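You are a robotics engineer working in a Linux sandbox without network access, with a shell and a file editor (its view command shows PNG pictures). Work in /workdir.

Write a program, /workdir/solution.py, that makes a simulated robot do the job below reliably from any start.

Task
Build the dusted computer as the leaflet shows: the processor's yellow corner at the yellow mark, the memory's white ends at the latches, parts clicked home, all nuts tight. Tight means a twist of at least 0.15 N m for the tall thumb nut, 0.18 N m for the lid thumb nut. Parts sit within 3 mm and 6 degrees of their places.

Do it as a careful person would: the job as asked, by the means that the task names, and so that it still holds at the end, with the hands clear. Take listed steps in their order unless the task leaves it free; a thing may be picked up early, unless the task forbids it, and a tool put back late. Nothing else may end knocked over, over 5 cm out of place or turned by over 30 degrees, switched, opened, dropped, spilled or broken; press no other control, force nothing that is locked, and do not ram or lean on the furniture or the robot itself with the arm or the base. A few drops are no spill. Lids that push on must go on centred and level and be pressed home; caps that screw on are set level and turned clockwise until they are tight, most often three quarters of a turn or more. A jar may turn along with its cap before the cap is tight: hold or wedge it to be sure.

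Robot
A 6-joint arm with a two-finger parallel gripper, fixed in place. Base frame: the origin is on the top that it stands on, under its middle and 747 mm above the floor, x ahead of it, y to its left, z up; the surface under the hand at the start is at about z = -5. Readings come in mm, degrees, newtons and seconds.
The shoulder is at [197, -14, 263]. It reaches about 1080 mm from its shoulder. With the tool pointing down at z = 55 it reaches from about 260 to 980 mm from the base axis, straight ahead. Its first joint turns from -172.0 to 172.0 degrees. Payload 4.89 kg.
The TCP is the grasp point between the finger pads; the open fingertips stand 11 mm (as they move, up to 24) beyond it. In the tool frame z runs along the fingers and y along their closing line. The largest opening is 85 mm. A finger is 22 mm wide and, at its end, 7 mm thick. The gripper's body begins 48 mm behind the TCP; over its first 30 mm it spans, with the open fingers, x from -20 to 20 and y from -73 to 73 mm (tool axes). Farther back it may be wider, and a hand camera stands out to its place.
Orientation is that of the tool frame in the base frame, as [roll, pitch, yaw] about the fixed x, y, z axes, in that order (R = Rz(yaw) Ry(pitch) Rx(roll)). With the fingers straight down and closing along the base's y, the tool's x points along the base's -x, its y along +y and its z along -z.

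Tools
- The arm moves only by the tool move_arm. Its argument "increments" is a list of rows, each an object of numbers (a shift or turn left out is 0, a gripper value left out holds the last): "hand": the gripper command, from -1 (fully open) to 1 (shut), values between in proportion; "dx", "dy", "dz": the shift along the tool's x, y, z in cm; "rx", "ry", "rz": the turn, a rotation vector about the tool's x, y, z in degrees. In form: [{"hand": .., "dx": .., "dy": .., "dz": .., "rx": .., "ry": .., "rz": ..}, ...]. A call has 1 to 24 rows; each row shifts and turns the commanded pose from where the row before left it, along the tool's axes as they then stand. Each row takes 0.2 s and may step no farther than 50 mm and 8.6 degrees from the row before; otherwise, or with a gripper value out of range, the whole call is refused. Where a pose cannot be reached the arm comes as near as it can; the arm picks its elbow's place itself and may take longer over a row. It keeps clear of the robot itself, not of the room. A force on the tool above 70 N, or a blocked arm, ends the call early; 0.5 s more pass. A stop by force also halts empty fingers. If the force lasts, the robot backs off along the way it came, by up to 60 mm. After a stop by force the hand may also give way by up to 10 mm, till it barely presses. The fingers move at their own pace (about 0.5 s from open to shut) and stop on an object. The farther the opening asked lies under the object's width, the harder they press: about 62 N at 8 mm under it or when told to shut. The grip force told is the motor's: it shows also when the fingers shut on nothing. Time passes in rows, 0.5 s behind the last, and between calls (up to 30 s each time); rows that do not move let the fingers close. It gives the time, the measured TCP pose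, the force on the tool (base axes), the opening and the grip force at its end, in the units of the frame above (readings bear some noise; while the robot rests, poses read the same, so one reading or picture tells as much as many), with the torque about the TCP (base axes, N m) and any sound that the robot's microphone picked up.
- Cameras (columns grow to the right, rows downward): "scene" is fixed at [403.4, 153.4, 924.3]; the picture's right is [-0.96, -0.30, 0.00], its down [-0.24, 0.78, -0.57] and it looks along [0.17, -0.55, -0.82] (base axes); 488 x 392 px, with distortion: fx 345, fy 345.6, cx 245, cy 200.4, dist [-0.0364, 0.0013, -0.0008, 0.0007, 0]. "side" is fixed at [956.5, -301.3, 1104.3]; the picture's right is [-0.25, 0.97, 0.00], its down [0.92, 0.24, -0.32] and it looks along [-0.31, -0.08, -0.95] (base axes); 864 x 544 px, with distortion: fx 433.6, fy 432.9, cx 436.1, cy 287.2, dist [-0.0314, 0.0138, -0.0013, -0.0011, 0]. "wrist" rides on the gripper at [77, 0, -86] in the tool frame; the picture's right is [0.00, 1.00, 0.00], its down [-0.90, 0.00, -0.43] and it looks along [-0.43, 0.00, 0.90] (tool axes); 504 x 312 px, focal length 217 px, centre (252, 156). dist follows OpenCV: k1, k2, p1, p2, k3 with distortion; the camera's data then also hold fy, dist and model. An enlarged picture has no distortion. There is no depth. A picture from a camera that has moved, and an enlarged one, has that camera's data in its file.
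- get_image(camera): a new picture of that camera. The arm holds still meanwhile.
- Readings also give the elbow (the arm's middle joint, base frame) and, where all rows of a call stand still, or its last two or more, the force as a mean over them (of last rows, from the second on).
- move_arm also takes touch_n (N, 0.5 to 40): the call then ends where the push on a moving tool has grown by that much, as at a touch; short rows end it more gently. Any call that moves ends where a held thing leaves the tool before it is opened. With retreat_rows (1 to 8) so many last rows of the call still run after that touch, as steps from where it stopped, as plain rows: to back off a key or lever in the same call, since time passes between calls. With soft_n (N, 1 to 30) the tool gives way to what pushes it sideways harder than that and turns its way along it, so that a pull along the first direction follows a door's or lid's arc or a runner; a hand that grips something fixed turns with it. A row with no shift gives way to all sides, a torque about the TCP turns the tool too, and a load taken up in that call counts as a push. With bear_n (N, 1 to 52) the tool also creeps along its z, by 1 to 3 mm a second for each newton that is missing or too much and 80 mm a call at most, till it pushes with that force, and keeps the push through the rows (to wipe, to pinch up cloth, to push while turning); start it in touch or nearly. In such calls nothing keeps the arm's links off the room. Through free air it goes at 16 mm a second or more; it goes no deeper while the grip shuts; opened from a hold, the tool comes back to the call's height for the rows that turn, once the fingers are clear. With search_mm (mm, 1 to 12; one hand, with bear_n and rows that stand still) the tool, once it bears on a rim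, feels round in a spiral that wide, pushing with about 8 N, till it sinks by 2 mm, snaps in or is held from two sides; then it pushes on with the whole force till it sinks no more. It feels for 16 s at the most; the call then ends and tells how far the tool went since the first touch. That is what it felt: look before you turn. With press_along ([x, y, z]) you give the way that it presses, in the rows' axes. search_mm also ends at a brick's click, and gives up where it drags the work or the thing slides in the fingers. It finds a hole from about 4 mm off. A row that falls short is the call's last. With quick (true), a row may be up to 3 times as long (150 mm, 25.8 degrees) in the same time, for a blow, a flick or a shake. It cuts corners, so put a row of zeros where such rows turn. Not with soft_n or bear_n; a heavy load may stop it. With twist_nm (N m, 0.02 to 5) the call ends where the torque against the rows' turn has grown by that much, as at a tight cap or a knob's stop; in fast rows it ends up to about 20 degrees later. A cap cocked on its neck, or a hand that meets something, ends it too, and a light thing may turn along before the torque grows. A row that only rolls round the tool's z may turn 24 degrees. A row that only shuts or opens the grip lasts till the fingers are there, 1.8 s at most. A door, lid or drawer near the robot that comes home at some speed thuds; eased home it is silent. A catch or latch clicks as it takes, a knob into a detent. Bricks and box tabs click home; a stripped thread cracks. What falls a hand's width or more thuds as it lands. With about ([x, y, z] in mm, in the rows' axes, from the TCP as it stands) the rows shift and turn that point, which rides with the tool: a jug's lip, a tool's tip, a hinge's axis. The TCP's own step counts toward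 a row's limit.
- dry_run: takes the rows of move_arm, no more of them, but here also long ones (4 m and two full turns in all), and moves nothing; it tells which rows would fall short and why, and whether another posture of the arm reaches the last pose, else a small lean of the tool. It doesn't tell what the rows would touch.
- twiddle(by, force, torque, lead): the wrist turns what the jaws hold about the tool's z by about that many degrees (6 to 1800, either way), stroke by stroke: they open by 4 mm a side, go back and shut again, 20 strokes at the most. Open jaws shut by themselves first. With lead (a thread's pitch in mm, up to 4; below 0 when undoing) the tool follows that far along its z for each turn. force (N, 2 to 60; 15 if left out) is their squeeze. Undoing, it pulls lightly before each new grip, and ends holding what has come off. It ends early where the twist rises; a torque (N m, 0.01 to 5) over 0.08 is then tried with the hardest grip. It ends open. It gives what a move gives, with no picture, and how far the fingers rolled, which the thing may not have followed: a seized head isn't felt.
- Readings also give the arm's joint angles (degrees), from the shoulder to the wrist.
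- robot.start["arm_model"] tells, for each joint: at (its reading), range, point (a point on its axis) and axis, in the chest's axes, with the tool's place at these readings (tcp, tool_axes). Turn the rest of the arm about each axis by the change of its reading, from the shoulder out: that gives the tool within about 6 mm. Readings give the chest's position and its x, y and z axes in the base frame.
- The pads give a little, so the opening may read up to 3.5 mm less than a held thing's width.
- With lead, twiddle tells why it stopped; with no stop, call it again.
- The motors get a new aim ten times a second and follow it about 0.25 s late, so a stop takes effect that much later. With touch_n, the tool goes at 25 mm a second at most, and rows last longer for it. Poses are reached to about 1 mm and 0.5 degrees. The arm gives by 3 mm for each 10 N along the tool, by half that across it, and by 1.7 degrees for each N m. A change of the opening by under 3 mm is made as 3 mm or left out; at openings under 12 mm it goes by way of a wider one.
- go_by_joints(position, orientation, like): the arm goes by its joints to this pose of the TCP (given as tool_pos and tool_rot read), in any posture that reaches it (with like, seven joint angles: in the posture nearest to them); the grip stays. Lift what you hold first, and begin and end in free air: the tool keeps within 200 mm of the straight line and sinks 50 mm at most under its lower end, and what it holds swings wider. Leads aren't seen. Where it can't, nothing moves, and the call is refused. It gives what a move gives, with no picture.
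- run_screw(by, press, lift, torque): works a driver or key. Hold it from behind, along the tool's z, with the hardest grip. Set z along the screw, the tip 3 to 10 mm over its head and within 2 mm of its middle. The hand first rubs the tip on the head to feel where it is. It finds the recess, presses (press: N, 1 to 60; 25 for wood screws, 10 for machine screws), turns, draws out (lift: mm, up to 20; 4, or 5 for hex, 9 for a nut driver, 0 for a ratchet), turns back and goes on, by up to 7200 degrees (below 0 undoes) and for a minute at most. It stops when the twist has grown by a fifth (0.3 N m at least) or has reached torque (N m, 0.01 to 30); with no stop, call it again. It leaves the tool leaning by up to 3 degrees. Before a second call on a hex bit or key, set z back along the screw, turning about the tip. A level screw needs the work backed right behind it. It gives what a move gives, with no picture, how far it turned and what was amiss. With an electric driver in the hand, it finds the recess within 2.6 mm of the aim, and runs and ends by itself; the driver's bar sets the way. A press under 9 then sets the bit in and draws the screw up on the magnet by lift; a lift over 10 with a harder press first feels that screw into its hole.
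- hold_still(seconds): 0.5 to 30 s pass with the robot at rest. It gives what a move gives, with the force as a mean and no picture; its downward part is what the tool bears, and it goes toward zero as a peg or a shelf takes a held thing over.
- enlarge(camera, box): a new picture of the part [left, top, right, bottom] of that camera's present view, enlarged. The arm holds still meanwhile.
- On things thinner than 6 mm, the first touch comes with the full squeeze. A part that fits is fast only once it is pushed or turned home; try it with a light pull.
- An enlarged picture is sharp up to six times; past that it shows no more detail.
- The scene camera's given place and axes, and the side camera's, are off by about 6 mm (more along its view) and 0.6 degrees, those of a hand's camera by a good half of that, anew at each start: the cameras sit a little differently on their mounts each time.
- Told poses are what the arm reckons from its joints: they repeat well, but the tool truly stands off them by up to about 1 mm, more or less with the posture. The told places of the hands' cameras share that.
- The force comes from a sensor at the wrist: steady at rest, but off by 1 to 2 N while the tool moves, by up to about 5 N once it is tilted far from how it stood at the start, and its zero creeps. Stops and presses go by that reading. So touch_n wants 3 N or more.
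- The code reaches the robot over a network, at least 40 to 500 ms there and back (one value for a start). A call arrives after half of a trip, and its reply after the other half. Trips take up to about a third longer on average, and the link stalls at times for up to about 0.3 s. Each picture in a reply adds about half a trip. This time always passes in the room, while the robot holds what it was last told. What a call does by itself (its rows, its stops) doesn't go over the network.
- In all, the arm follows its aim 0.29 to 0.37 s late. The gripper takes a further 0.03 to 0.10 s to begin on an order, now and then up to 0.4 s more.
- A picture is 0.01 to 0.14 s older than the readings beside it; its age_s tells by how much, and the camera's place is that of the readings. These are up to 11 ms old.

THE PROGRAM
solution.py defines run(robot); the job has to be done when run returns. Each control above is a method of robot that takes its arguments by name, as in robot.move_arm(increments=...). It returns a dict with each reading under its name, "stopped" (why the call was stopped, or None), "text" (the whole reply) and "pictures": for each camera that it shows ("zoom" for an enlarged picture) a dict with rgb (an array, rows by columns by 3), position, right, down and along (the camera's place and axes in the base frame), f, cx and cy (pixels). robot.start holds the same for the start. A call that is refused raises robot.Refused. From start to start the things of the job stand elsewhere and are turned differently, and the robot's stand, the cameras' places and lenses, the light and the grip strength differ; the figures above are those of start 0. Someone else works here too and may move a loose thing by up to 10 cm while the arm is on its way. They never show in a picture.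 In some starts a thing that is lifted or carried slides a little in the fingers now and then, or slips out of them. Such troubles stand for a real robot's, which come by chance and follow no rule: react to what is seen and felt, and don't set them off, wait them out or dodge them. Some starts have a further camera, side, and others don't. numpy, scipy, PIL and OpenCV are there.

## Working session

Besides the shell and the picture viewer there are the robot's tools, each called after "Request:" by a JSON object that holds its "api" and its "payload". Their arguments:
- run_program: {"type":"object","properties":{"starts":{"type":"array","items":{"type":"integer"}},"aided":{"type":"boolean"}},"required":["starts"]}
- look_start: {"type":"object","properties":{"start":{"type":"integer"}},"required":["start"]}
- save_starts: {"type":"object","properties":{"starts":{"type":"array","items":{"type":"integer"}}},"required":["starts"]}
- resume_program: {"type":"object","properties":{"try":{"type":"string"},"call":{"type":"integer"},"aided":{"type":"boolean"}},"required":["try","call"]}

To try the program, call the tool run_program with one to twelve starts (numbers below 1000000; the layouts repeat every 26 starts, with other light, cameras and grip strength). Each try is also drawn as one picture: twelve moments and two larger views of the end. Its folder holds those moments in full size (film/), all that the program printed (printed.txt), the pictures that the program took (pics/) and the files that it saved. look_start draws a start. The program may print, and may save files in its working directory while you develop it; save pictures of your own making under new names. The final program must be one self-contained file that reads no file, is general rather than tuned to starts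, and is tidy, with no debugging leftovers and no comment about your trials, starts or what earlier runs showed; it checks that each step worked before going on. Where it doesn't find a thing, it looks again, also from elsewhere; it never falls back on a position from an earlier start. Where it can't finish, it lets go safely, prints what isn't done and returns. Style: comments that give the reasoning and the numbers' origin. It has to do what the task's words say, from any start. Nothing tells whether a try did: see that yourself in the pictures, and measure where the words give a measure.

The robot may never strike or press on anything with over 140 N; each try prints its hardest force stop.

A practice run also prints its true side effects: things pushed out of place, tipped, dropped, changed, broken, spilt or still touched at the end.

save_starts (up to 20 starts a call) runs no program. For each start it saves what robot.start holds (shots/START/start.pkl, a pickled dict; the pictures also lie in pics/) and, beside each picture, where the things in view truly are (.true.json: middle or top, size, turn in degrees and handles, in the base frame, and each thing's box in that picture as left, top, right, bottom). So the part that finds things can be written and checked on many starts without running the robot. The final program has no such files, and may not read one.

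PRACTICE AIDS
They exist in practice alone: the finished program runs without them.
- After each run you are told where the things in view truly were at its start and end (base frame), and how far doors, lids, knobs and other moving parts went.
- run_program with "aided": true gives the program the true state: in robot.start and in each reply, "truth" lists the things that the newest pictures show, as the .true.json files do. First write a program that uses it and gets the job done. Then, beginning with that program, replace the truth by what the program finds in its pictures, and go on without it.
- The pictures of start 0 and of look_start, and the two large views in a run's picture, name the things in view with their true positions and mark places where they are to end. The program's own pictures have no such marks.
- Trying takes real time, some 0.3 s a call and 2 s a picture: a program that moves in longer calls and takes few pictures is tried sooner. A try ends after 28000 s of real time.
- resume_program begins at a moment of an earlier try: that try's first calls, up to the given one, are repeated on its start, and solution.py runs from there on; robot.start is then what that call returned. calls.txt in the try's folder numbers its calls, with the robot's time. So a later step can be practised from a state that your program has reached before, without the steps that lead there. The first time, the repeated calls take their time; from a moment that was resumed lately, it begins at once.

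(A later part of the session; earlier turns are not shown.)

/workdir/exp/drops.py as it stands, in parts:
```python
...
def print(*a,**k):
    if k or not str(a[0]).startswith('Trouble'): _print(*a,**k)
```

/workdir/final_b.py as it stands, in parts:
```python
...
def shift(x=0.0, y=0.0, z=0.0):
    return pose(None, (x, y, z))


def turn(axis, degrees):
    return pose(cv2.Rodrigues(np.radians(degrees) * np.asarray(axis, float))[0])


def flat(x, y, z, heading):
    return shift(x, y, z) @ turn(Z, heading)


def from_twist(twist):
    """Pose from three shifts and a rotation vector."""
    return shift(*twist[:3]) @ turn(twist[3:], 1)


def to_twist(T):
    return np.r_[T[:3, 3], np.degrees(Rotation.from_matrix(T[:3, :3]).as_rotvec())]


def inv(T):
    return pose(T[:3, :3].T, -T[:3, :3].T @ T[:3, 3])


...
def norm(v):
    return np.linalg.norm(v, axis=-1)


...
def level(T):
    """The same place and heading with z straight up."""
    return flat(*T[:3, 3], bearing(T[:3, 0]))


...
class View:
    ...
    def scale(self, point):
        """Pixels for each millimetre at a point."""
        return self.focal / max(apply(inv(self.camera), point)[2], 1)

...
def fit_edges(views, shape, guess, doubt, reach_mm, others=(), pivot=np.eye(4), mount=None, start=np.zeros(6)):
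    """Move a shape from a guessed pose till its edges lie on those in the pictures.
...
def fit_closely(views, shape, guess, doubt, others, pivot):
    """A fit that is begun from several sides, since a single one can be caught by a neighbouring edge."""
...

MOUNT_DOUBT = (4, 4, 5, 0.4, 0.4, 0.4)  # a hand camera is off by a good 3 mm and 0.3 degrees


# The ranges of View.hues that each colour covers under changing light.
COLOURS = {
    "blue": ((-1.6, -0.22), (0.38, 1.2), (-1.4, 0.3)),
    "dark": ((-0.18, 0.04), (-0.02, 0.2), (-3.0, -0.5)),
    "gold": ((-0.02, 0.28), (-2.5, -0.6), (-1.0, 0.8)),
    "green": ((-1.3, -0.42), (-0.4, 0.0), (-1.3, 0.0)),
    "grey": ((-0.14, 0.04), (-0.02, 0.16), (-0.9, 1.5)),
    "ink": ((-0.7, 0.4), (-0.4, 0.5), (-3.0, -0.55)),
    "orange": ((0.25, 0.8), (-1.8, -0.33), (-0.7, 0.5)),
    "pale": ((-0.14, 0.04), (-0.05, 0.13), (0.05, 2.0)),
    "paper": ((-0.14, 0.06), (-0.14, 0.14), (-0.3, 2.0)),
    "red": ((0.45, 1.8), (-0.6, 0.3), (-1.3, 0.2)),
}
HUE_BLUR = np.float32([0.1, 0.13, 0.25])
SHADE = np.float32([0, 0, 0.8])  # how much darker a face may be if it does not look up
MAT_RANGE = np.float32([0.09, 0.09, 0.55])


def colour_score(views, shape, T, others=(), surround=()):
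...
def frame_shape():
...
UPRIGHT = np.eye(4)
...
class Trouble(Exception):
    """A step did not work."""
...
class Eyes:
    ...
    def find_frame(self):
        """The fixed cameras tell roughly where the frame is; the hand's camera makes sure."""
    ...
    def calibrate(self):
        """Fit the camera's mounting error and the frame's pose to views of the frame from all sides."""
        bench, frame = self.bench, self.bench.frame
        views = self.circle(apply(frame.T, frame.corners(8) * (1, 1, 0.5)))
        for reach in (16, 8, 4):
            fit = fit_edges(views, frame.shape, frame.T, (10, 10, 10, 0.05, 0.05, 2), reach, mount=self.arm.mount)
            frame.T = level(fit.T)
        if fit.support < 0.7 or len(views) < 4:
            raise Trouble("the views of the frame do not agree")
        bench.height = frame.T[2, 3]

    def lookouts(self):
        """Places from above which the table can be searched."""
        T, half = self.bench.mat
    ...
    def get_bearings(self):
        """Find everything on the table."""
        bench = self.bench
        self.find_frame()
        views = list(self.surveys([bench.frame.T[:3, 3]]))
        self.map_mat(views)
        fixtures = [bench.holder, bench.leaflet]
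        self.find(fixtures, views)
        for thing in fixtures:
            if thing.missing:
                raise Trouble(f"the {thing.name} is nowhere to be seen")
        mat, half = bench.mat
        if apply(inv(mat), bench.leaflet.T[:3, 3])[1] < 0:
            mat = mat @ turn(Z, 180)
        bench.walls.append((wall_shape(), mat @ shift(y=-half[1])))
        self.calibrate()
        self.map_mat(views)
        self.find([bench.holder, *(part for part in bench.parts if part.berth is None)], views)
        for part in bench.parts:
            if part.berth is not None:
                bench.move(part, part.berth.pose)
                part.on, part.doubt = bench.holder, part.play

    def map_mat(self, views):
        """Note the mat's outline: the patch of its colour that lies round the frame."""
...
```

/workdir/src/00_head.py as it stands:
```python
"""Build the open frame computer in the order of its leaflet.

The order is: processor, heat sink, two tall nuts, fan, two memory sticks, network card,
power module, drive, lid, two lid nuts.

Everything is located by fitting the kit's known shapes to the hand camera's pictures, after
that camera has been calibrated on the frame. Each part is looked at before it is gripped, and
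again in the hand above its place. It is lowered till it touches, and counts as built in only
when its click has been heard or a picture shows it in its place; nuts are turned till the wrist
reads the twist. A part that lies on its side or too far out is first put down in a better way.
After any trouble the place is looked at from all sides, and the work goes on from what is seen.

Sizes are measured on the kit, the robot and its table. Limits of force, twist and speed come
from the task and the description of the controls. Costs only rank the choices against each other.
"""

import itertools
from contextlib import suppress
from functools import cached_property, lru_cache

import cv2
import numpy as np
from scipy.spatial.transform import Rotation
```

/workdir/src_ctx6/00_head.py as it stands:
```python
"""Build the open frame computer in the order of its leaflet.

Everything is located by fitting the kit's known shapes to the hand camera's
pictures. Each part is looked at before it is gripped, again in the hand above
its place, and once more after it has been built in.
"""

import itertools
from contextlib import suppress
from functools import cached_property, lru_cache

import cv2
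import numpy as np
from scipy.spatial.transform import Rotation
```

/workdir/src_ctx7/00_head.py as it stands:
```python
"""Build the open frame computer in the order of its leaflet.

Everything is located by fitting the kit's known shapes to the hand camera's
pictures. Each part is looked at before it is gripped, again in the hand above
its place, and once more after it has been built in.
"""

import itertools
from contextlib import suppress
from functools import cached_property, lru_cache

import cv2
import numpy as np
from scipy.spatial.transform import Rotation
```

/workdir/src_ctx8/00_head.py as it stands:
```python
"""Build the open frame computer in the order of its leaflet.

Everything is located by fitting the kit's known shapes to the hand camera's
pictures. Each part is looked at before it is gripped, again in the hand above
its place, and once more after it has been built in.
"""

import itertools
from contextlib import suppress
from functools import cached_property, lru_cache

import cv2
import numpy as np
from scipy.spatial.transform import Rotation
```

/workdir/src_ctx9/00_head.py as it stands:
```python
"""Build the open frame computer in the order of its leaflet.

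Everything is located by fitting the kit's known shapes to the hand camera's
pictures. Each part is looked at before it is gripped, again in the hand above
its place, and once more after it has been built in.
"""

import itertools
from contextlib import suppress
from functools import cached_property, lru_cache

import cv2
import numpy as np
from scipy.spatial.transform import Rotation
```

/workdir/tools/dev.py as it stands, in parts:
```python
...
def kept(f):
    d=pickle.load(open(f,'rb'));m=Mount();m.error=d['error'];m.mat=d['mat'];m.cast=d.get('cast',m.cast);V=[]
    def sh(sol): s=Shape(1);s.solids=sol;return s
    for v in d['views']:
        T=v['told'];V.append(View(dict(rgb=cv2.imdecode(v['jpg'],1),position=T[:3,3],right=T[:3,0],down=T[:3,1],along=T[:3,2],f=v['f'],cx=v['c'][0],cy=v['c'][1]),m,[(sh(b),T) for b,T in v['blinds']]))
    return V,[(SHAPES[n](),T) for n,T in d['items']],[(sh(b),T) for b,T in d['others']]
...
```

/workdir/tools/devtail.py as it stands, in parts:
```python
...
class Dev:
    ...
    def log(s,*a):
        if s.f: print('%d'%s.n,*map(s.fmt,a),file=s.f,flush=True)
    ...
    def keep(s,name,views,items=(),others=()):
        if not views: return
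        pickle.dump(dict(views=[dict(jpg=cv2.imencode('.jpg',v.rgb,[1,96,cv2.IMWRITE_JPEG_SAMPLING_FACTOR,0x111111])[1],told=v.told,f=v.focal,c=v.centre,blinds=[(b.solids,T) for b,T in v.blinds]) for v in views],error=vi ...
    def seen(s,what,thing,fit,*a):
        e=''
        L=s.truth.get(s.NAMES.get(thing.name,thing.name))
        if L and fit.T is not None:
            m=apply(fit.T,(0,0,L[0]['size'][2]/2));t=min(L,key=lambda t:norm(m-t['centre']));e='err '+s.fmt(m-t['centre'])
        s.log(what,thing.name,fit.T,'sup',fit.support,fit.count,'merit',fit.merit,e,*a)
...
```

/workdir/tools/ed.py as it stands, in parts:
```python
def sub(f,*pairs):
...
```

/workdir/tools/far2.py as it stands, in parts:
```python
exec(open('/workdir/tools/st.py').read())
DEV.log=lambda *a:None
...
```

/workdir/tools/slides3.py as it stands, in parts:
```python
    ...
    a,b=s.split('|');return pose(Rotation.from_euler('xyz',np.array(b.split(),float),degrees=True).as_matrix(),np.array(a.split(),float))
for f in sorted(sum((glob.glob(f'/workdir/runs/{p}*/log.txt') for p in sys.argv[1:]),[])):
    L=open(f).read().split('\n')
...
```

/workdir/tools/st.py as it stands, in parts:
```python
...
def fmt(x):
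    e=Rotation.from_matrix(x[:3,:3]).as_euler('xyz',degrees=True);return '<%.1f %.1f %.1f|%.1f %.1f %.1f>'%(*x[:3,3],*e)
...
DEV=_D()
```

```bash
cd /workdir && sed -n 175,335p src/75_eyes.py && cat tools/dev.py && ls runs/*/v*calib.pkl | wc -l && ls runs/*/v*calib.pkl | tr '\n' ' '; df -h /workdir | tail -1
```

```text
        if fit.support > 0.6 and norm(apply(fit.T, thing.corners()) - apply(thing.T, thing.corners())).mean() > 4:
            self.note(thing, fit.T)
        return fit.support > 0.45

    def note(self, thing, T):
        bench = self.bench
        if thing not in bench.parts:
            return bench.move(thing, flat(*T[:2, 3], thing.T[2, 3], bearing(T[:3, 0])))
        # A round part's rests are told with its x upward.
        bench.move(thing, T @ turn(Z, bearing(T[2, :3])) if thing.period == ANY_TURN else T)
        thing.built = thing.built and thing.seat_reached() is not None
        if not thing.built:
            thing.on, thing.doubt = bench.carrier(thing), AS_FOUND
        if thing.is_berthed():
            berth = thing.berth.pose @ thing.pivot
            play = to_twist(inv(berth) @ thing.T @ thing.pivot) * np.greater(thing.play, 1)
            thing.T, thing.doubt = berth @ from_twist(play) @ inv(thing.pivot), thing.play

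    def search(self, thing, views, middle, radius):
        """The best fit of a thing that may lie anyhow in views of a place."""
        bench, others = self.bench, self.bench.screens(*self.bench.load(thing))
        hunches, heights = [thing.T] * (thing.T is not None), [bench.height]
        if thing in bench.parts:
            seats = [seat for seat in (thing.seat, thing.berth) if seat]
            hunches += [shift(z=rise) @ seat.pose for seat in seats for rise in {0, seat.catch}]
            # It may lie on the board or the holder, which are equally high, or on the rim of its seat.
            heights += [bench.height + 16, thing.seat.pose[2, 3] + thing.seat.depth]
        fits = [fit for view, height in itertools.product(views[:3], heights)
                for fit in self.sightings(thing, view, (*middle[:2], height), 1.5 * radius, 3)[:1]]
        hunches += [fit.T for fit in sorted(fits, key=lambda fit: -fit.merit)[:5]]
        top = max((apply(T, shape.points)[:, 2].max() for shape, T in others if shape.extent < 170), default=0)
        return locate(views, thing, hunches, others, bench, max(top + 10, bench.height + 60))

    def take_stock(self, middle, radius, wanted):
        """Look at a place from all sides: check all that is loose there, and search for what is missing."""
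        bench, middle = self.bench, np.array([*middle[:2], self.bench.height])
        views = self.circle(middle + lattice((-radius, radius), (-radius, radius), (0, 30)))
        DEV.keep("stock", views)
        DEV.mark("stock", None)
        loose = [part for part in bench.parts if not (part.built and (part.snaps or part.pitch))]
        near = [thing for thing in (bench.frame, bench.holder, *loose) if thing is not bench.held and (
            thing is wanted or thing.T is not None and norm(thing.middle - middle) < radius + thing.shape.extent + 60)]
        for thing in near if views else ():
            if thing.missing or not self.check(thing, views):
                fit = self.search(thing, views, middle, radius)
                DEV.seen("locate", thing, fit)
                # The frame has no look-alike, and shows only dimly through the lid.
                if fit.merit > (LIKELY if thing.missing else SURE) * (0.4 if thing is bench.frame else 1):
                    self.note(thing, fit.T)
                elif thing in bench.parts and thing.built:
                    thing.missing = False  # it is seen nowhere else, so it only shows badly

    def seek(self, thing):
        """Search for a missing thing where it was, then in a wider circle, then all over the table."""
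        places = [(thing.middle, radius) for radius in (NEAR, FAR)] if thing.T is not None else []
        for middle, radius in places + [(place, FAR) for place in self.lookouts()]:
            if thing.missing:
                self.take_stock(middle, radius, thing)
        if thing.missing:
            raise Hopeless(f"the {thing.name} is nowhere to be seen")

    def frame_on(self, thing, T, margin=10, most_tiles=2):
        return self.arm.close_up(apply(T, thing.corners(margin)), most_tiles)

    def refit(self, thing, views, guess, doubt, pivot=UPRIGHT, more=()):
        """Fit a thing near a guess, and judge the fit by its edges and colours."""
        others = [*self.bench.screens(thing), *more]
        fit = fit_closely(views, thing.shape, guess, doubt, others, pivot)
        DEV.seen("refit", thing, fit, "by", to_twist(inv(guess @ pivot) @ fit.T @ pivot))
        return fit

    def look_at(self, part, views):
        """Add a view of a lying part to views and correct its pose."""
        bench, holder = self.bench, self.bench.holder
        if part.on is holder and not views:
            fit = self.refit(holder, [self.arm.picture()], holder.T, (4, 4, 0.3, 0.02, 0.02, 2))
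            if fit.support < 0.6:
                raise Astray(holder)
            bench.move(holder, fit.T)
        views.append(self.frame_on(part, part.T))
        fit = self.refit(part, views, part.T, part.doubt, part.pivot)
        DEV.keep("look", views, [(part, fit.T)], self.bench.screens(part))
        if fit.support + fit.merit / 2 < 0.77:
            raise Astray(part)
        part.T = fit.T
        if part.pitch:  # a nut on its head looks much the same, but shows about a fifth more edges
            flipped = self.refit(part, views, fit.T @ part.flips()[1], (0.3,) * 6)
            if flipped.support * flipped.count > 1.08 * fit.support * fit.count:
                raise Astray(part)

    def look_in_hand(self, view):
        """Correct how the held part sits in the hand: it can sink by its weight, slide and swivel between the pads.

        One picture tells little of depth, so a slide is believed only if it explains more of the
        edges that run across the picture, since those are the ones that it would move.
        """
        bench, part = self.bench, self.bench.held
        guess, pads = self.arm.tool @ bench.in_hand, inv(bench.in_hand) @ shift(z=fingertip(self.arm.opening) - 5)
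        plumb = inv(guess) @ shift(*(guess @ pads)[:3, 3])

        def crosswise(fit):
            _, pixels, normals = view.outline(part.shape, fit.T, bench.screens())
            contrast = view.edges_near(pixels, normals, max(2.0, 0.5 * view.scale(self.arm.tool[:3, 3])))[1]
            return np.mean([0, *(contrast[abs(normals[:, 1]) > 0.7] > FAINT_EDGE)])

        # It can be cocked between the pads only if they have closed since they took it.
        cocked = 0 if part.pitch else max(0, self.arm.held_width - self.arm.opening - 1)
        kept, *slid = (self.refit(part, [view], guess, (along, 0.3 + cocked, deep, 0.02 + cocked, swivel, 0.2), pivot)
                       for along, deep, swivel, pivot in ((0.4, 0.03, 0.03, pads), (0.3, 5, 0.03, plumb),
                                                          (3, 3, 0.5, pads), (5, 5, 5, pads)))
        best = kept if kept.support > 0.5 else Fit(guess, 0.5, 0)
        for fit in slid:
            if fit.support > best.support and crosswise(fit) > crosswise(best) + 0.1:
                best = fit
        DEV.log("in hand", [kept, *slid, best].index(best))
        bench.in_hand = inv(self.arm.tool) @ best.T

    def look_at_seat(self, seat, span, doubt):
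        """Correct the held part's pose and its seat's from one picture, so that the camera's errors cancel."""
        bench, part, base = self.bench, self.bench.held, seat.base
        around = seat.pose[:3, 3] + lattice((-span, span), (-span, span), (0,))
        view = self.arm.close_up(np.vstack([apply(self.arm.tool @ bench.in_hand, part.corners(5)), around]), 6)
        DEV.keep("seat", [view], [(part, self.arm.tool @ bench.in_hand)])
        self.look_in_hand(view)
        held = (part.shape, self.arm.tool @ bench.in_hand)
        if base is None:
            spots = seat.pose[:3, 3] + lattice(*[np.arange(-20, 21, 4)] * 2, (0,))
            spots = spots[view.sees(spots, Shape(1), UPRIGHT, [held, *bench.screens()])]
            if (view.likeness("mat", spots) < 0.1).sum() > 15:
                raise Trouble("something lies where it was to be put down")
            return
        if bench.lid.built:  # its tinted pane dims the frame's edges, but the studs stand out
            doubts = (2 * doubt, 2 * doubt, 0.2, 0.01, 0.01, 0.01)
            fit = fit_closely([view], stud_shape(), seat.pose, doubts, [held], UPRIGHT)
            fit.T = fit.T @ inv(seat.T)
            DEV.seen("stud", base, fit, "by", (fit.T - base.T)[:3, 3])
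        else:
            doubts = (doubt, doubt, 0.2, 0.01, 0.01, doubt / 4)
            fit = self.refit(base, [view], base.T, doubts, shift(*seat.T[:3, 3]), [held])
        DEV.keep("seat", [view], [(part, held[1]), (base, fit.T)], bench.screens(base))
        if fit.count > 100:  # else too little of it shows
            if fit.support > (0.4 if part is bench.lid else 0.6):
                bench.move(base, fit.T)
            elif doubt > 1:
                raise Astray(base)

    def is_seated(self, part, seat, short=0.2):
        """Whether a picture shows a part in its seat, the right way round, within half of what is allowed.

        short is how far above its seat it may still be.
        """
        views = [self.frame_on(part, seat.pose, 15, 4)]
        seated, free = (self.refit(part, views, seat.pose, doubt)
                        for doubt in ((0.7, 0.7, short, 0.2, 0.2, 1), (3, 3, 3, 4, 4, 3)))
        DEV.keep("built", views, [(part, seated.T), (part, free.T)])
        miss = to_twist(inv(seat.pose) @ free.T) * (1, 1, 1, 1, 1, part.period != ANY_TURN)
        leeway = 1.2 + short + part.shape.extent / 120  # a big part is seen less exactly
        if free.support > seated.support + 0.06 and (norm(miss[:3]) > leeway or norm(miss[3:]) > 3):
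            return False
        part.T = seated.T
        return seated.support > 0.55 and seated.merit > 0.15
import pickle,sys,glob,cv2,numpy as np,json,time,itertools
from scipy.spatial.transform import Rotation
np.set_printoptions(suppress=True,precision=2,linewidth=170)
for f in sorted(glob.glob('/workdir/src/*.py')): exec(compile(open(f).read(),f,'exec'))
def overlay(view,items,others=(),crop=True,sc=1,pad=25):
    im=view.rgb[...,::-1];im=(255*np.clip(im/max(60,np.percentile(im,99.5)),0,1)**.8).astype(np.uint8)
    im=cv2.resize(im,None,fx=sc,fy=sc,interpolation=cv2.INTER_CUBIC);A=[]
    for shape,T in items:
        _,px,_=view.outline(shape,T,others);A.append(px*sc)
        for u,v in px*sc-.5: cv2.circle(im,(int(u*16),int(v*16)),12,(255,0,255),-1,cv2.LINE_AA,4)
    A=np.vstack(A)
    if crop and len(A):
        lo=np.maximum(A.min(0)-pad,0).astype(int);hi=(A.max(0)+pad).astype(int);im=im[lo[1]:hi[1],lo[0]:hi[0]]
    return im
def sheet(ims,n,w,h,name='/workdir/out/m.png'):
    out=[]
    for im in ims:
        s=min(w/im.shape[1],h/im.shape[0]);im=cv2.resize(im,(int(im.shape[1]*s),int(im.shape[0]*s)),interpolation=cv2.INTER_AREA if s<1 else cv2.INTER_CUBIC)
        c=np.zeros((h,w,3),np.uint8);c[:im.shape[0],:im.shape[1]]=im;out.append(c)
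    while len(out)%n: out.append(out[0]*0)
    cv2.imwrite(name,np.vstack([np.hstack(out[i:i+n]) for i in range(0,len(out),n)]))
def fit_params(views,build,p0,T,doubt,mount=None,reaches=(2,1.5,1,.7,.5,.5),others=(),fitf=False,sig=2):
    "fit pose + shape parameters (+ mount). build(**params)->Shape"
    keys=list(p0);n=len(keys);f0=[v.focal for v in views]
    x=np.r_[np.zeros(6),to_twist(mount.error) if mount else np.zeros(6),0,[p0[k] for k in keys]].astype(float);x0=x.copy();x0[6:12]=0
    D=np.r_[doubt,MOUNT_DOUBT,1 if fitf else 1e-4,np.full(n,sig)]
    counts=[];orig=Shape._shares
    def mk(x,record=False):
        it=iter(counts)
        def sh(self,l,least):
            if record: r=orig(self,l,least);counts.append(r);return r
            return next(it)
        if record: counts.clear()
        Shape._shares=sh
        try:
            s=build(**dict(zip(keys,x[13:])));P=T@from_twist(x[:6])
            if mount: mount.error=from_twist(x[6:12])
            for v,f in zip(views,f0): v.focal=f*(1+x[12]/100)
            return s,P,[s.outline(apply(inv(P),v.camera[:3,3]))[0] for v in views]
        finally: Shape._shares=orig
    for reach in reaches:
        s,P,allp=mk(x,True);M=[]
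        for k,v in enumerate(views):
            for m in match_edges([v],s,P,reach,others):
                from scipy.spatial import cKDTree
                M.append((k,cKDTree(allp[k]).query(m[1])[1],m))
        def res(x):
            s,P,allp=mk(x);return np.concatenate([((views[k].project(allp[k][i],P)-m[3])*m[2]).sum(1) for k,i,m in M])
        r=res(x);J=np.array([(res(x+d)-r)/.01 for d in .01*np.eye(len(x))]).T
        w=np.concatenate([m[4] for k,i,m in M]);wd=np.concatenate([np.full(len(i),m[5]) for k,i,m in M])
        for _ in range(5):
            t=w/(1+(r/(.35*wd))**2)**2/(.35*wd)**2
            st=-np.linalg.solve(J.T@(t[:,None]*J)+np.diag(D**-2.),J.T@(t*r)+(x-x0)/D**2);x=x+st;r=r+J@st
    s,P,_=mk(x,True)
    print('pose',to_twist(P),'yaw %.2f'%bearing(P[:3,0]),'up',P[:3,2].round(4)*57.3,'support %.2f'%np.mean((abs(r)<1)&(w>.15)),'med %.2f'%np.median(abs(r)),*(('mount',x[6:12],'f',x[12]) if mount else ()))
    print(', '.join(f'{k}={v:.2f}' for k,v in zip(keys,x[13:])))
    return s,P
def load(pattern,mount): return [View(pickle.load(open(f,'rb')),mount) for f in sorted(glob.glob(pattern))]
def truth(i):
    T={}
    for f in glob.glob(f'/workdir/shots/*/pics/*.true.json'):
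        if int(f.split('/')[3])%26==i%26:
            for t in json.load(open(f))['things']:
                L=T.setdefault(t['name'],[])
                if all(norm(np.subtract(t['centre'],o['centre']))>8 for o in L): L.append(t)
    return T
def start(i): return pickle.load(open(f'/workdir/shots/{i}/start.pkl','rb'))

def stitched(i,k,verbose=False):
    P=[[pickle.load(open(f'/workdir/runs/008_start{i}/s{k}_{r}{c}.pkl','rb')) for c in range(3)] for r in range(2)]
    I=[[p['rgb'].astype(np.float32)+.5 for p in row] for row in P];A=[np.ones(6)];b=[np.zeros(3)]
    for r in range(2):
        for c in range(3):
            for r2,c2 in ((r,c+1),(r+1,c)):
                if r2<2 and c2<3:
                    u,v=(I[r][c][:,-1],I[r2][c2][:,0]) if r2==r else (I[r][c][-1],I[r2][c2][0])
                    a=np.zeros(6);a[r*3+c]=1;a[r2*3+c2]=-1;A.append(a);b.append(np.median(np.log(v/u),0))
    g=np.exp(np.linalg.lstsq(np.array(A),np.array(b),rcond=None)[0])
    if verbose: print(i,k,g.T.round(2).tolist())
    p=dict(P[0][0]);p['rgb']=np.clip(np.vstack([np.hstack([I[r][c]*g[r*3+c] for c in range(3)]) for r in range(2)]),0,255).astype(np.uint8)
    p['truth']=[t for row in P for q in row for t in q['truth']]
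    return p
def true_pose(t):
    n=t['name'];c=t['centre'];T=flat(*c,t['yaw'])
    if n=='tall thumb nut' and t['tilt']>45: return T@turn(Y,-78)@shift(z=-18.5)
    if n=='power module' and t['tilt']>45: return T@turn(X,90)@shift(z=-18)
    return T@shift(z=-t['size'][2]/2)
def kept(f):
    d=pickle.load(open(f,'rb'));m=Mount();m.error=d['error'];m.mat=d['mat'];m.cast=d.get('cast',m.cast);V=[]
    def sh(sol): s=Shape(1);s.solids=sol;return s
    for v in d['views']:
        T=v['told'];V.append(View(dict(rgb=cv2.imdecode(v['jpg'],1),position=T[:3,3],right=T[:3,0],down=T[:3,1],along=T[:3,2],f=v['f'],cx=v['c'][0],cy=v['c'][1]),m,[(sh(b),T) for b,T in v['blinds']]))
    return V,[(SHAPES[n](),T) for n,T in d['items']],[(sh(b),T) for b,T in d['others']]
SHAPES={'frame':frame_shape,'holder':holder_shape,'leaflet':leaflet_shape,'processor':processor_shape,'heat sink':sink_shape,'tall nut':tall_nut_shape,'fan':fan_shape,'memory stick':memory_shape,'network card':card_shape,'power module':power_shape,'drive':drive_shape,'lid':lid_shape,'lid nut':lid_nut_shape}

def ortho(v,T,x0,x1,y0,y1,z,sc=20,tick=2,plane='xy'):
    "rectified picture of plane z (or plane xz at y=z, yz at x=z) in frame T, with grid ticks"
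    xs=np.arange(x0,x1,1/sc);ys=np.arange(y1,y0,-1/sc);gx,gy=np.meshgrid(xs,ys);gz=gx*0+z
    P=np.dstack({'xy':[gx,gy,gz],'xz':[gx,gz,gy],'yz':[gz,gx,gy],'yx':[gy,gx,gz]}[plane])
    px=(v.project(P,T)-.5).astype(np.float32);im=cv2.remap(v.rgb[...,::-1],px,None,cv2.INTER_CUBIC)
    im=(255*np.clip(im/max(60,np.percentile(im,99.5)),0,1)**.7).astype(np.uint8)
    for x in range(int(np.ceil(x0/tick))*tick,int(x1),tick):
        u=int((x-x0)*sc);im[::6,u]=(0,255,255);cv2.putText(im,str(x),(u+1,10),0,.35,(255,0,255),1)
    for y in range(int(np.floor(y1/tick))*tick,int(y0),-tick):
        u=int((y1-y)*sc);im[u,::6]=(0,255,255);cv2.putText(im,str(y),(1,u-1),0,.35,(255,0,255),1)
    return im
67
runs/009_start0/v0070_calib.pkl runs/011_start0/v0070_calib.pkl runs/012_start0/v0070_calib.pkl runs/024_start1/v0104_calib.pkl runs/024_start6/v0070_calib.pkl runs/025_start11/v0114_calib.pkl runs/025_start17/v0071_calib.pkl runs/025_start20/v0068_calib.pkl runs/025_start3/v0102_calib.pkl runs/025_start8/v0078_calib.pkl runs/027_start1/v0113_calib.pkl runs/027_start17/v0071_calib.pkl runs/027_start3/v0179_calib.pkl runs/027_start6/v0158_calib.pkl runs/027_start8/v0077_calib.pkl runs/028_start1/v0212_calib.pkl runs/028_start34/v0121_calib.pkl runs/028_start37/v0281_calib.pkl runs/028_start46/v0091_calib.pkl runs/028_start50/v0246_calib.pkl runs/028_start52/v0070_calib.pkl runs/029_start2/v0104_calib.pkl runs/029_start4/v0100_calib.pkl runs/029_start5/v0104_calib.pkl runs/029_start50/v0102_calib.pkl runs/029_start7/v0102_calib.pkl runs/029_start9/v0100_calib.pkl runs/031_start1/v0102_calib.pkl runs/031_start10/v0112_calib.pkl runs/031_start12/v0102_calib.pkl runs/031_start24/v0102_calib.pkl runs/031_start4/v0100_calib.pkl runs/031_start5/v0104_calib.pkl runs/032_start114/v0100_calib.pkl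 runs/032_start116/v0103_calib.pkl runs/032_start117/v0102_calib.pkl runs/032_start119/v0102_calib.pkl runs/032_start120/v0113_calib.pkl runs/032_start122/v0102_calib.pkl runs/032_start125/v0103_calib.pkl runs/032_start126/v0104_calib.pkl runs/032_start127/v0102_calib.pkl runs/032_start129/v0103_calib.pkl runs/036_start114/v0100_calib.pkl runs/036_start117/v0102_calib.pkl runs/036_start120/v0102_calib.pkl runs/036_start123/v0102_calib.pkl runs/036_start125/v0103_calib.pkl runs/036_start129/v0103_calib.pkl runs/037_start130/v0104_calib.pkl runs/037_start131/v0103_calib.pkl runs/037_start132/v0104_calib.pkl runs/037_start138/v0077_calib.pkl runs/037_start144/v0104_calib.pkl runs/037_start145/v0102_calib.pkl runs/040_start134/v0165_calib.pkl runs/040_start135/v0104_calib.pkl runs/040_start137/v0102_calib.pkl runs/040_start139/v0100_calib.pkl runs/040_start141/v0104_calib.pkl runs/041_start150/v0102_calib.pkl runs/041_start154/v0102_calib.pkl runs/041_start157/v0102_calib.pkl runs/041_start160/v0132_calib.pkl runs/041_start163/v0103_calib.pkl runs/041_start182/v0104_calib.pkl runs/043_start201/v0103_calib.pkl /dev/vda        252G   14G   68G  17% /
```

```bash
cd /workdir && cp -r src src_ctx10 && cat > tools/cal.py <<'E'
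exec(open('/workdir/tools/st.py').read())
from scipy.optimize import least_squares
S=frame_shape()
D=(10,10,10,.05,.05,2)
def old(V,T):
    m=V[0].mount
    for reach in (16,8,4):
        fit=fit_edges(V,S,T,D,reach,mount=m);T=level(fit.T)
    return fit
def rep(V,T):
    m=V[0].mount
    for reach in (16,8,4,8,4,4):
        fit=fit_edges(V,S,T,D,reach,mount=m);T=level(fit.T)
        print('   ',reach,'%.2f'%fit.support,fmt(T),to_twist(m.error))
    return fit
V,_,_=kept('/workdir/runs/043_start201/v0103_calib.pkl')
G=flat(740.9,-283.7,-5.4,-88.9)
V[0].mount.error=np.eye(4)
t=time.time();rep(V,G);print(time.time()-t)
V[0].mount.error=np.eye(4)
for v in V:
    t=time.time()
    f=fit_edges([v],S,G,(10,10,10,.5,.5,2),16)
    g=fit_closely([v],S,f.T,(10,10,10,.5,.5,2),(),UPRIGHT)
    print(v.size,'%.2f'%v.scale(G[:3,3]),'%.2f'%f.support,fmt(f.T),'%.2f'%g.support,fmt(g.T),'%.1f'%(time.time()-t))
E
python3 tools/cal.py; grep -n "import" src/00_head.py
```

```text
    16 0.43 <743.5 -281.2 -1.8|0.0 0.0 -91.5> [ 2.54 -2.85 -1.52  0.03 -0.58  2.51]
    8 0.49 <745.2 -279.8 -1.4|0.0 0.0 -91.1> [ 3.3  -4.01 -2.81  0.14 -0.52  2.07]
    4 0.60 <747.0 -278.3 -0.3|0.0 0.0 -89.8> [ 1.74 -5.98 -4.78  0.05  0.09  0.91]
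    8 0.91 <747.7 -277.6 -0.4|0.0 0.0 -88.8> [ 0.3  -7.15 -5.09 -0.01  0.55  0.02]
    4 0.91 <747.7 -277.6 -0.4|0.0 0.0 -88.8> [ 0.3  -7.15 -5.09 -0.01  0.55  0.02]
    4 0.91 <747.7 -277.6 -0.4|0.0 0.0 -88.8> [ 0.3  -7.15 -5.09 -0.01  0.55  0.02]
8.934669256210327
[1008  624] 1.47 0.43 <747.2 -279.3 -5.5|0.7 0.2 -88.8> 0.92 <747.1 -269.8 -5.5|0.7 0.3 -88.8> 5.6
[1008  624] 1.49 0.25 <741.4 -283.1 0.7|-0.6 -1.8 -90.5> 0.27 <741.4 -284.0 4.3|-0.7 -1.8 -89.0> 4.6
[1008  624] 1.47 0.47 <743.7 -278.6 -4.2|0.2 -0.6 -88.9> 0.47 <747.7 -278.5 -4.3|0.1 -0.6 -88.9> 4.8
[1008  624] 1.48 0.47 <742.5 -284.0 -1.9|-0.1 -0.4 -89.1> 0.57 <751.9 -283.8 -2.0|-0.1 -0.4 -89.1> 4.6
[504 624] 1.47 0.92 <743.3 -283.6 -5.8|-0.4 0.2 -88.8> 0.92 <743.3 -283.6 -5.8|-0.4 0.2 -88.8> 2.2
[1008  624] 1.48 0.93 <740.3 -283.1 -1.9|-0.3 0.3 -89.1> 0.93 <740.3 -283.1 -1.9|-0.3 0.3 -89.1> 2.3
[1008  624] 1.48 0.92 <739.0 -275.7 -2.7|0.0 0.5 -89.0> 0.92 <739.0 -275.7 -2.7|0.0 0.5 -89.0> 2.5
17:import itertools
18:from contextlib import suppress
19:from functools import cached_property, lru_cache
21:import cv2
22:import numpy as np
23:from scipy.spatial.transform import Rotation
```

```bash
cd /workdir && cat > tools/cal.py <<'E'
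exec(open('/workdir/tools/st.py').read())
S=frame_shape()
D=(10,10,10,.05,.05,2)
def rep(V,T):
    m=V[0].mount;out=[]
    for k in range(4):
        for reach in (16,8,4):
            fit=fit_edges(V,S,T,D,reach,mount=m);T=level(fit.T)
        out.append('%.2f'%fit.support)
        if fit.support>.8: break
    return out
def rep2(V,T):
    "fresh mount each round, wider first window"
    m=V[0].mount;out=[]
    for first in (16,24,12,32):
        m.error=np.eye(4)
        for reach in (first,12,8,8,4):
            fit=fit_edges(V,S,T,(10,10,10,.05,.05,.3),reach,mount=m);T=level(fit.T)
            if fit.support>.8: break
        out.append('%.2f'%fit.support)
        if fit.support>.8: break
    return out
rng=np.random.default_rng(int(sys.argv[1]))
F=sorted(glob.glob('/workdir/runs/0[34]*/v*calib.pkl'))[int(sys.argv[1])%2::2]
for f in F:
    V,_,_=kept(f);m=V[0].mount
    L=[l for l in open(f.rsplit('/',1)[0]+'/log.txt') if 'calib' in l][0]
    import re
    nums=[float(x) for x in re.findall(r'-?\d+\.?\d*',L[L.index('<'):L.index('>')])]
    T0=flat(*nums[:3],nums[5]);e0=to_twist(m.error)
    E=from_twist(rng.normal(size=6)*(5,5,6,.45,.45,.45))
    for v in V: v.told=v.told@m.error@inv(E)
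    G=shift(*rng.normal(size=3)*(7,7,5))@T0@turn(Z,rng.normal()*.5)
    r=[]
    for fn in (rep,rep2):
        m.error=np.eye(4);r.append(fn(V,G))
    print(f.split('/')[-2],len(V),e0.round(1),to_twist(E).round(1),r,flush=True)
E
grep -h calib runs/041_start150/log.txt; (OMP_NUM_THREADS=1 python3 tools/cal.py 0 > out/c0.txt 2>&1 & OMP_NUM_THREADS=1 python3 tools/cal.py 1 > out/c1.txt 2>&1; wait); cat out/c0.txt out/c1.txt
```

```text
102 calib frame <721.9 -75.0 -4.6|0.0 -0.0 93.2> sup 0.91 12581 merit 0.00 err [-0.02 -0.04 0.42] 7 [0.79 -2.59 1.00 -0.08 -0.25 -0.17]
031_start1 7 [ 1.9 -1.8  4.7  0.2 -0.1  0.5] [ 0.6 -0.7  3.8  0.  -0.2  0.2] [['0.37', '0.91'], ['0.38', '0.91']]
031_start12 7 [-3.1 -2.7 -0.  -0.3  0.1  0. ] [ -3.1   0.2 -14.   -0.1  -0.6  -0.3] [['0.88'], ['0.88']]
031_start4 7 [ 4.7  0.2 -4.  -0.3  0.1  0.1] [-0.6  6.8 -4.   0.2  0.4  0. ] [['0.90'], ['0.90']]
032_start114 7 [-2.8 -1.3  4.3 -0.1 -0.2 -0.3] [-5.  -1.  -1.   0.2  0.1  0.2] [['0.92'], ['0.92']]
032_start117 7 [-2.9 -5.1  4.4 -0.  -0.1 -0.3] [-6.3  7.6  8.1  0.4  0.1 -0.1] [['0.34', '0.39', '0.90'], ['0.38', '0.90']]
032_start120 7 [ 0.9 -1.1  6.9 -0.1  0.4 -0.2] [ 1.8 -6.  -0.   0.3 -0.6  0.2] [['0.91'], ['0.91']]
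032_start125 7 [ 0.2  0.6 -6.8 -0.  -0.  -0.7] [-2.2 -5.8 10.4 -0.2  0.1 -0.1] [['0.37', '0.33', '0.91'], ['0.37', '0.91']]
032_start127 7 [ 0.1  1.4 -4.4 -0.2  0.3 -0.1] [ 0.3  3.4  6.  -0.3  0.8 -0.6] [['0.86'], ['0.86']]
036_start114 7 [-2.8 -1.2  4.3 -0.1 -0.2 -0.2] [ 0.9 -3.2 -2.3 -0.5 -0.6  0.3] [['0.92'], ['0.92']]
036_start120 7 [ 0.8 -0.8  6.9 -0.1  0.4 -0.4] [-1.4  7.9 -2.6 -0.3  0.1  0.5] [['0.91'], ['0.91']]
036_start125 7 [ 0.1  0.6 -6.8 -0.  -0.  -0.7] [ 2.5  4.9 -1.  -0.5  0.4 -0.6] [['0.91'], ['0.91']]
037_start130 7 [-2.5 -1.1  0.1 -0.3 -0.1  0.1] [-2.9  0.5 -0.5  0.1  0.3 -0.3] [['0.44', '0.44', '0.44', '0.44'], ['0.44', '0.87']]
037_start132 7 [ 2.  -0.7 -0.2  0.2  0.1  0.2] [ 3.9  4.2  0.5 -0.6 -0.1 -0.3] [['0.49', '0.90'], ['0.90']]
037_start144 7 [-1.8 -2.6  1.3 -0.1  0.3 -0.1] [-5.2  1.3  2.2  0.6 -0.   0.5] [['0.33', '0.33', '0.33', '0.33'], ['0.33', '0.88']]
040_start134 7 [ 1.1  2.3 -2.1 -0.1 -0.1  0.2] [ 1.7  2.1  2.2  0.2  0.1 -0.2] [['0.38', '0.83'], ['0.38', '0.83']]
040_start137 7 [-2.1 -3.6  6.9 -0.3 -0.3  0.4] [-1.4  0.4 -5.1 -0.2 -0.  -0.7] [['0.89'], ['0.89']]
040_start141 7 [-1.7 -3.5 -0.4 -0.1  0.1  0.1] [ 2.6 -1.5 -3.2 -0.1  0.8 -0. ] [['0.45', '0.88'], ['0.88']]
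041_start154 7 [ 2.1  0.5  4.9  0.3 -0.2 -0.2] [ 5.3  0.2  5.5  0.2  0.3 -0.1] [['0.51', '0.91'], ['0.91']]
041_start160 7 [ 4.  -1.1 -2.2 -0.1 -0.3  0. ] [-1.  -5.2  3.7 -0.1 -0.2  0.2] [['0.88'], ['0.89']]
041_start182 7 [ 4.6  2.  -4.2 -0.   0.1 -0.1] [-9.7 -6.5  6.5 -0.  -0.1  0.7] [['0.36', '0.89'], ['0.89']]
031_start10 7 [ 4.7 -1.8  3.2 -0.1  0.3 -0.4] [ 1.7  4.1  2.  -0.6  0.4  0.2] [['0.88'], ['0.88']]
031_start24 7 [ 1.4  2.6  3.6  0.  -0.1  0.4] [ 0.1  2.7 -4.4 -0.1 -0.2  0.3] [['0.91'], ['0.91']]
031_start5 7 [ 1.4 -1.2  6.1  0.2  0.1 -0.5] [ 0.  -1.4  7.8  0.5 -1.2 -0.9] [['0.88'], ['0.88']]
032_start116 7 [ 0.1 -0.3 -2.4 -0.2 -0.1  0. ] [10.6 -5.6 -2.3  0.9  0.3  0.3] [['0.33', '0.48', '0.91'], ['0.43', '0.91']]
032_start119 7 [ 4.2  0.  -2.8 -0.1  0.1 -0.1] [-6.1 -3.4 -0.4 -0.4 -0.   0. ] [['0.88'], ['0.88']]
032_start122 7 [ 1.4 -1.2  0.5 -0.3 -0.1  0.2] [ 1.6 -4.1  4.4 -0.2  0.4 -0.5] [['0.90'], ['0.90']]
032_start126 7 [ 0.   3.4 -3.7 -0.1 -0.3 -0.4] [ 0.3  1.4 -5.9 -0.5  0.1 -0.2] [['0.88'], ['0.88']]
032_start129 7 [ 0.7 -0.5  0.2  0.3 -0.   0.2] [ 6.1 -1.5 -4.9  0.3  0.1  0.4] [['0.82'], ['0.82']]
036_start117 7 [-3.  -5.   4.6 -0.  -0.  -0.6] [ 3.9  1.  -9.8 -0.5  0.4  0.3] [['0.89'], ['0.89']]
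036_start123 7 [ 1.3 -4.1  8.  -0.  -0.1  0.3] [ 4.4  1.3 -0.6 -0.1  0.5 -1. ] [['0.90'], ['0.90']]
036_start129 7 [ 0.7 -0.8  0.4  0.2  0.   0.2] [-3.3  4.3 -0.8  0.3  0.5  0.2] [['0.29', '0.83'], ['0.83']]
037_start131 7 [ 2.6 -1.7  0.2  0.4  0.  -0.6] [-3.4  0.7 -1.1  0.4  0.   0. ] [['0.90'], ['0.90']]
037_start138 7 [ 2.2 -0.5 -1.  -0.1 -0.1 -0.2] [  7.6  -7.6 -14.8   0.3   1.1  -0.5] [['0.35', '0.41', '0.92'], ['0.41', '0.92']]
037_start145 7 [ 3.4 -0.6  6.8  0.  -0.  -0.1] [-1.7  2.7 -2.4  0.1 -0.1 -0.4] [['0.83'], ['0.83']]
040_start135 7 [ 2.8 -3.6 -3.   0.  -0.   0.5] [-5.5  7.3 -0.3 -0.   0.2 -0.2] [['0.91'], ['0.91']]
040_start139 7 [-0.6  1.7  0.2  0.2 -0.7  0.2] [ 4.2 -3.  -6.3 -0.4 -0.2  0.7] [['0.91'], ['0.91']]
041_start150 7 [ 0.8 -2.6  1.  -0.1 -0.3 -0.2] [ 4.5 -1.2 -3.8  0.1  0.3  0.3] [['0.46', '0.46', '0.46', '0.46'], ['0.46', '0.91']]
041_start157 7 [ 1.5 -1.7  0.1 -0.3 -0.3  0.4] [-0.4  0.5 -0.2  0.1 -0.8  0.4] [['0.89'], ['0.89']]
041_start163 7 [ 2.8 -1.2 -2.1 -0.2  0.4 -0.2] [ 2.5  0.8 -5.6  1.3  0.4 -0.5] [['0.88'], ['0.88']]
043_start201 7 [ 1.8 -6.  -4.7  0.   0.1  1. ] [-2.3  6.1  5.8 -1.2  0.  -0.7] [['0.51', '0.91'], ['0.91']]
```

```bash
cd /workdir && cat tools/ed.py && python3 - <<'E'
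exec(open('/workdir/tools/ed.py').read())
sub('75','''        for reach in (16, 8, 4):
            fit = fit_edges(views, frame.shape, frame.T, (10, 10, 10, 0.05, 0.05, 2), reach, mount=self.arm.mount)
            frame.T = level(fit.T)
        DEV.keep("calib", views)
        DEV.seen("calib", frame, fit, len(views), to_twist(self.arm.mount.error))
        if fit.support < 0.7 or len(views) < 4:
            raise Trouble("the views of the frame do not agree")
        bench.height = frame.T[2, 3]
''','''        fit = fit_mount(views, frame.shape, frame.T, self.arm.mount)
        DEV.keep("calib", views)
        DEV.seen("calib", frame, fit, len(views), to_twist(self.arm.mount.error))
        if fit.support < 0.7 or len(views) < 4:
            self.arm.mount.error = np.eye(4)
            return False
        frame.T, bench.height = level(fit.T), fit.T[2, 3]
        return True
''','''"""Fit the camera's mounting error and the frame's pose to views of the frame from all sides."""
        bench, frame''','''"""Fit the camera's mounting error to views of the frame from all sides; returns whether they agree."""
        bench, frame''',
'''        self.calibrate()
        self.map_mat(views)
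''','''        if not self.calibrate():
            self.find_frame()
            if not self.calibrate():
                raise Trouble("the views of the frame do not agree")
        self.map_mat(views)
''')
sub('30','''MOUNT_DOUBT = (4, 4, 5, 0.4, 0.4, 0.4)  # a hand camera is off by a good 3 mm and 0.3 degrees
''','''MOUNT_DOUBT = (4, 4, 5, 0.4, 0.4, 0.4)  # a hand camera is off by a good 3 mm and 0.3 degrees


def fit_mount(views, shape, guess, mount):
    """Fit a camera's mounting error along with the pose of a level thing.

    The true fit has a support above 0.8; one that is caught by the wrong edges stays near 0.4,
    and is begun again with a window of another width.
    """
    fits = []
    for widest in (24, 32, 16, 40, 12):
        mount.error, T = np.eye(4), guess
        for reach, turn_doubt in ((widest, 0.3), (16, 0.3), (12, 0.3), (8, 0.3), (4, 2)):
            fit = fit_edges(views, shape, T, (10, 10, 10, 0.05, 0.05, turn_doubt), reach, mount=mount)
            T = level(fit.T)
        fits.append((fit, mount.error))
        if fit.support > 0.8:
            break
    fit, mount.error = max(fits, key=lambda pair: pair[0].support)
    return fit
''')
E
cat > tools/cal.py <<'E'
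exec(open('/workdir/tools/st.py').read())
import re
S=frame_shape()
rng=np.random.default_rng(int(sys.argv[1]))
F=sorted(glob.glob('/workdir/runs/0[34]*/v*calib.pkl'))[int(sys.argv[1])%2::2]
_f=fit_edges;N=[0]
def fit_edges(*a,**k): N[0]+=1;return _f(*a,**k)
for f in F:
    V,_,_=kept(f);m=V[0].mount
    L=[l for l in open(f.rsplit('/',1)[0]+'/log.txt') if 'calib' in l][0]
    nums=[float(x) for x in re.findall(r'-?\d+\.?\d*',L[L.index('<'):L.index('>')])]
    T0=flat(*nums[:3],nums[5])
    E=from_twist(rng.normal(size=6)*(5,5,6,.45,.45,.45))
    for v in V: v.told=v.told@m.error@inv(E)
    G=shift(*rng.normal(size=3)*(7,7,5))@T0@turn(Z,rng.normal()*.5)
    N[0]=0;fit=fit_mount(V,S,G,m)
    print(f.split('/')[-2][4:],N[0]//5,'%.2f'%fit.support,L.split('sup')[1][:5],'%.1f'%norm(to_twist(inv(E)@m.error)[:3]),end=' | ',flush=True)
E
(OMP_NUM_THREADS=1 python3 tools/cal.py 2 > out/c0.txt 2>&1 & OMP_NUM_THREADS=1 python3 tools/cal.py 3 > out/c1.txt 2>&1; wait); cat out/c0.txt out/c1.txt
```

```text
def sub(f,*pairs):
    import glob
    p=glob.glob(f'/workdir/src/{f}*')[0] if f[0].isdigit() else f;s=open(p).read()
    for a,b in zip(pairs[::2],pairs[1::2]):
        if isinstance(a,tuple):
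            i=s.index(a[0]);j=s.index(a[1],i+1) if a[1] else len(s);s=s[:i]+b+s[j:]
        else:
            assert a in s,a
            s=s.replace(a,b,1)
    open(p,'w').write(s)
start1 1 0.91  0.91 0.0 | start12 1 0.88  0.88 0.0 | start4 1 0.90  0.90 0.0 | start114 1 0.92  0.92 0.0 | start117 1 0.90  0.90 0.0 | start120 1 0.91  0.91 0.0 | start125 1 0.91  0.91 0.0 | start127 1 0.86  0.86 0.0 | start114 1 0.92  0.92 0.0 | start120 1 0.91  0.91 0.0 | start125 1 0.91  0.91 0.0 | start130 1 0.87  0.87 0.0 | start132 1 0.90  0.90 0.0 | start144 1 0.88  0.88 0.0 | start134 1 0.83  0.84 0.0 | start137 1 0.89  0.89 0.0 | start141 1 0.88  0.88 0.0 | start154 1 0.91  0.91 0.0 | start160 1 0.88  0.89 0.0 | start182 1 0.89  0.89 0.0 | start10 1 0.88  0.88 0.0 | start24 1 0.91  0.91 0.0 | start5 1 0.88  0.89 0.0 | start116 1 0.91  0.91 0.0 | start119 1 0.88  0.89 0.0 | start122 1 0.90  0.90 0.0 | start126 1 0.88  0.88 0.0 | start129 1 0.82  0.82 0.0 | start117 1 0.89  0.89 0.0 | start123 1 0.90  0.90 0.0 | start129 1 0.83  0.84 0.0 | start131 1 0.90  0.90 0.0 | start138 1 0.92  0.92 0.0 | start145 1 0.83  0.84 0.0 | start135 1 0.91  0.91 0.0 | start139 1 0.91  0.91 0.0 | start150 1 0.91  0.91 0.0 | start157 1 0.89  0.89 0.0 | start163 1 0.88  0.88 0.0 | start201 1 0.91  0.58 2.0 | 
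```

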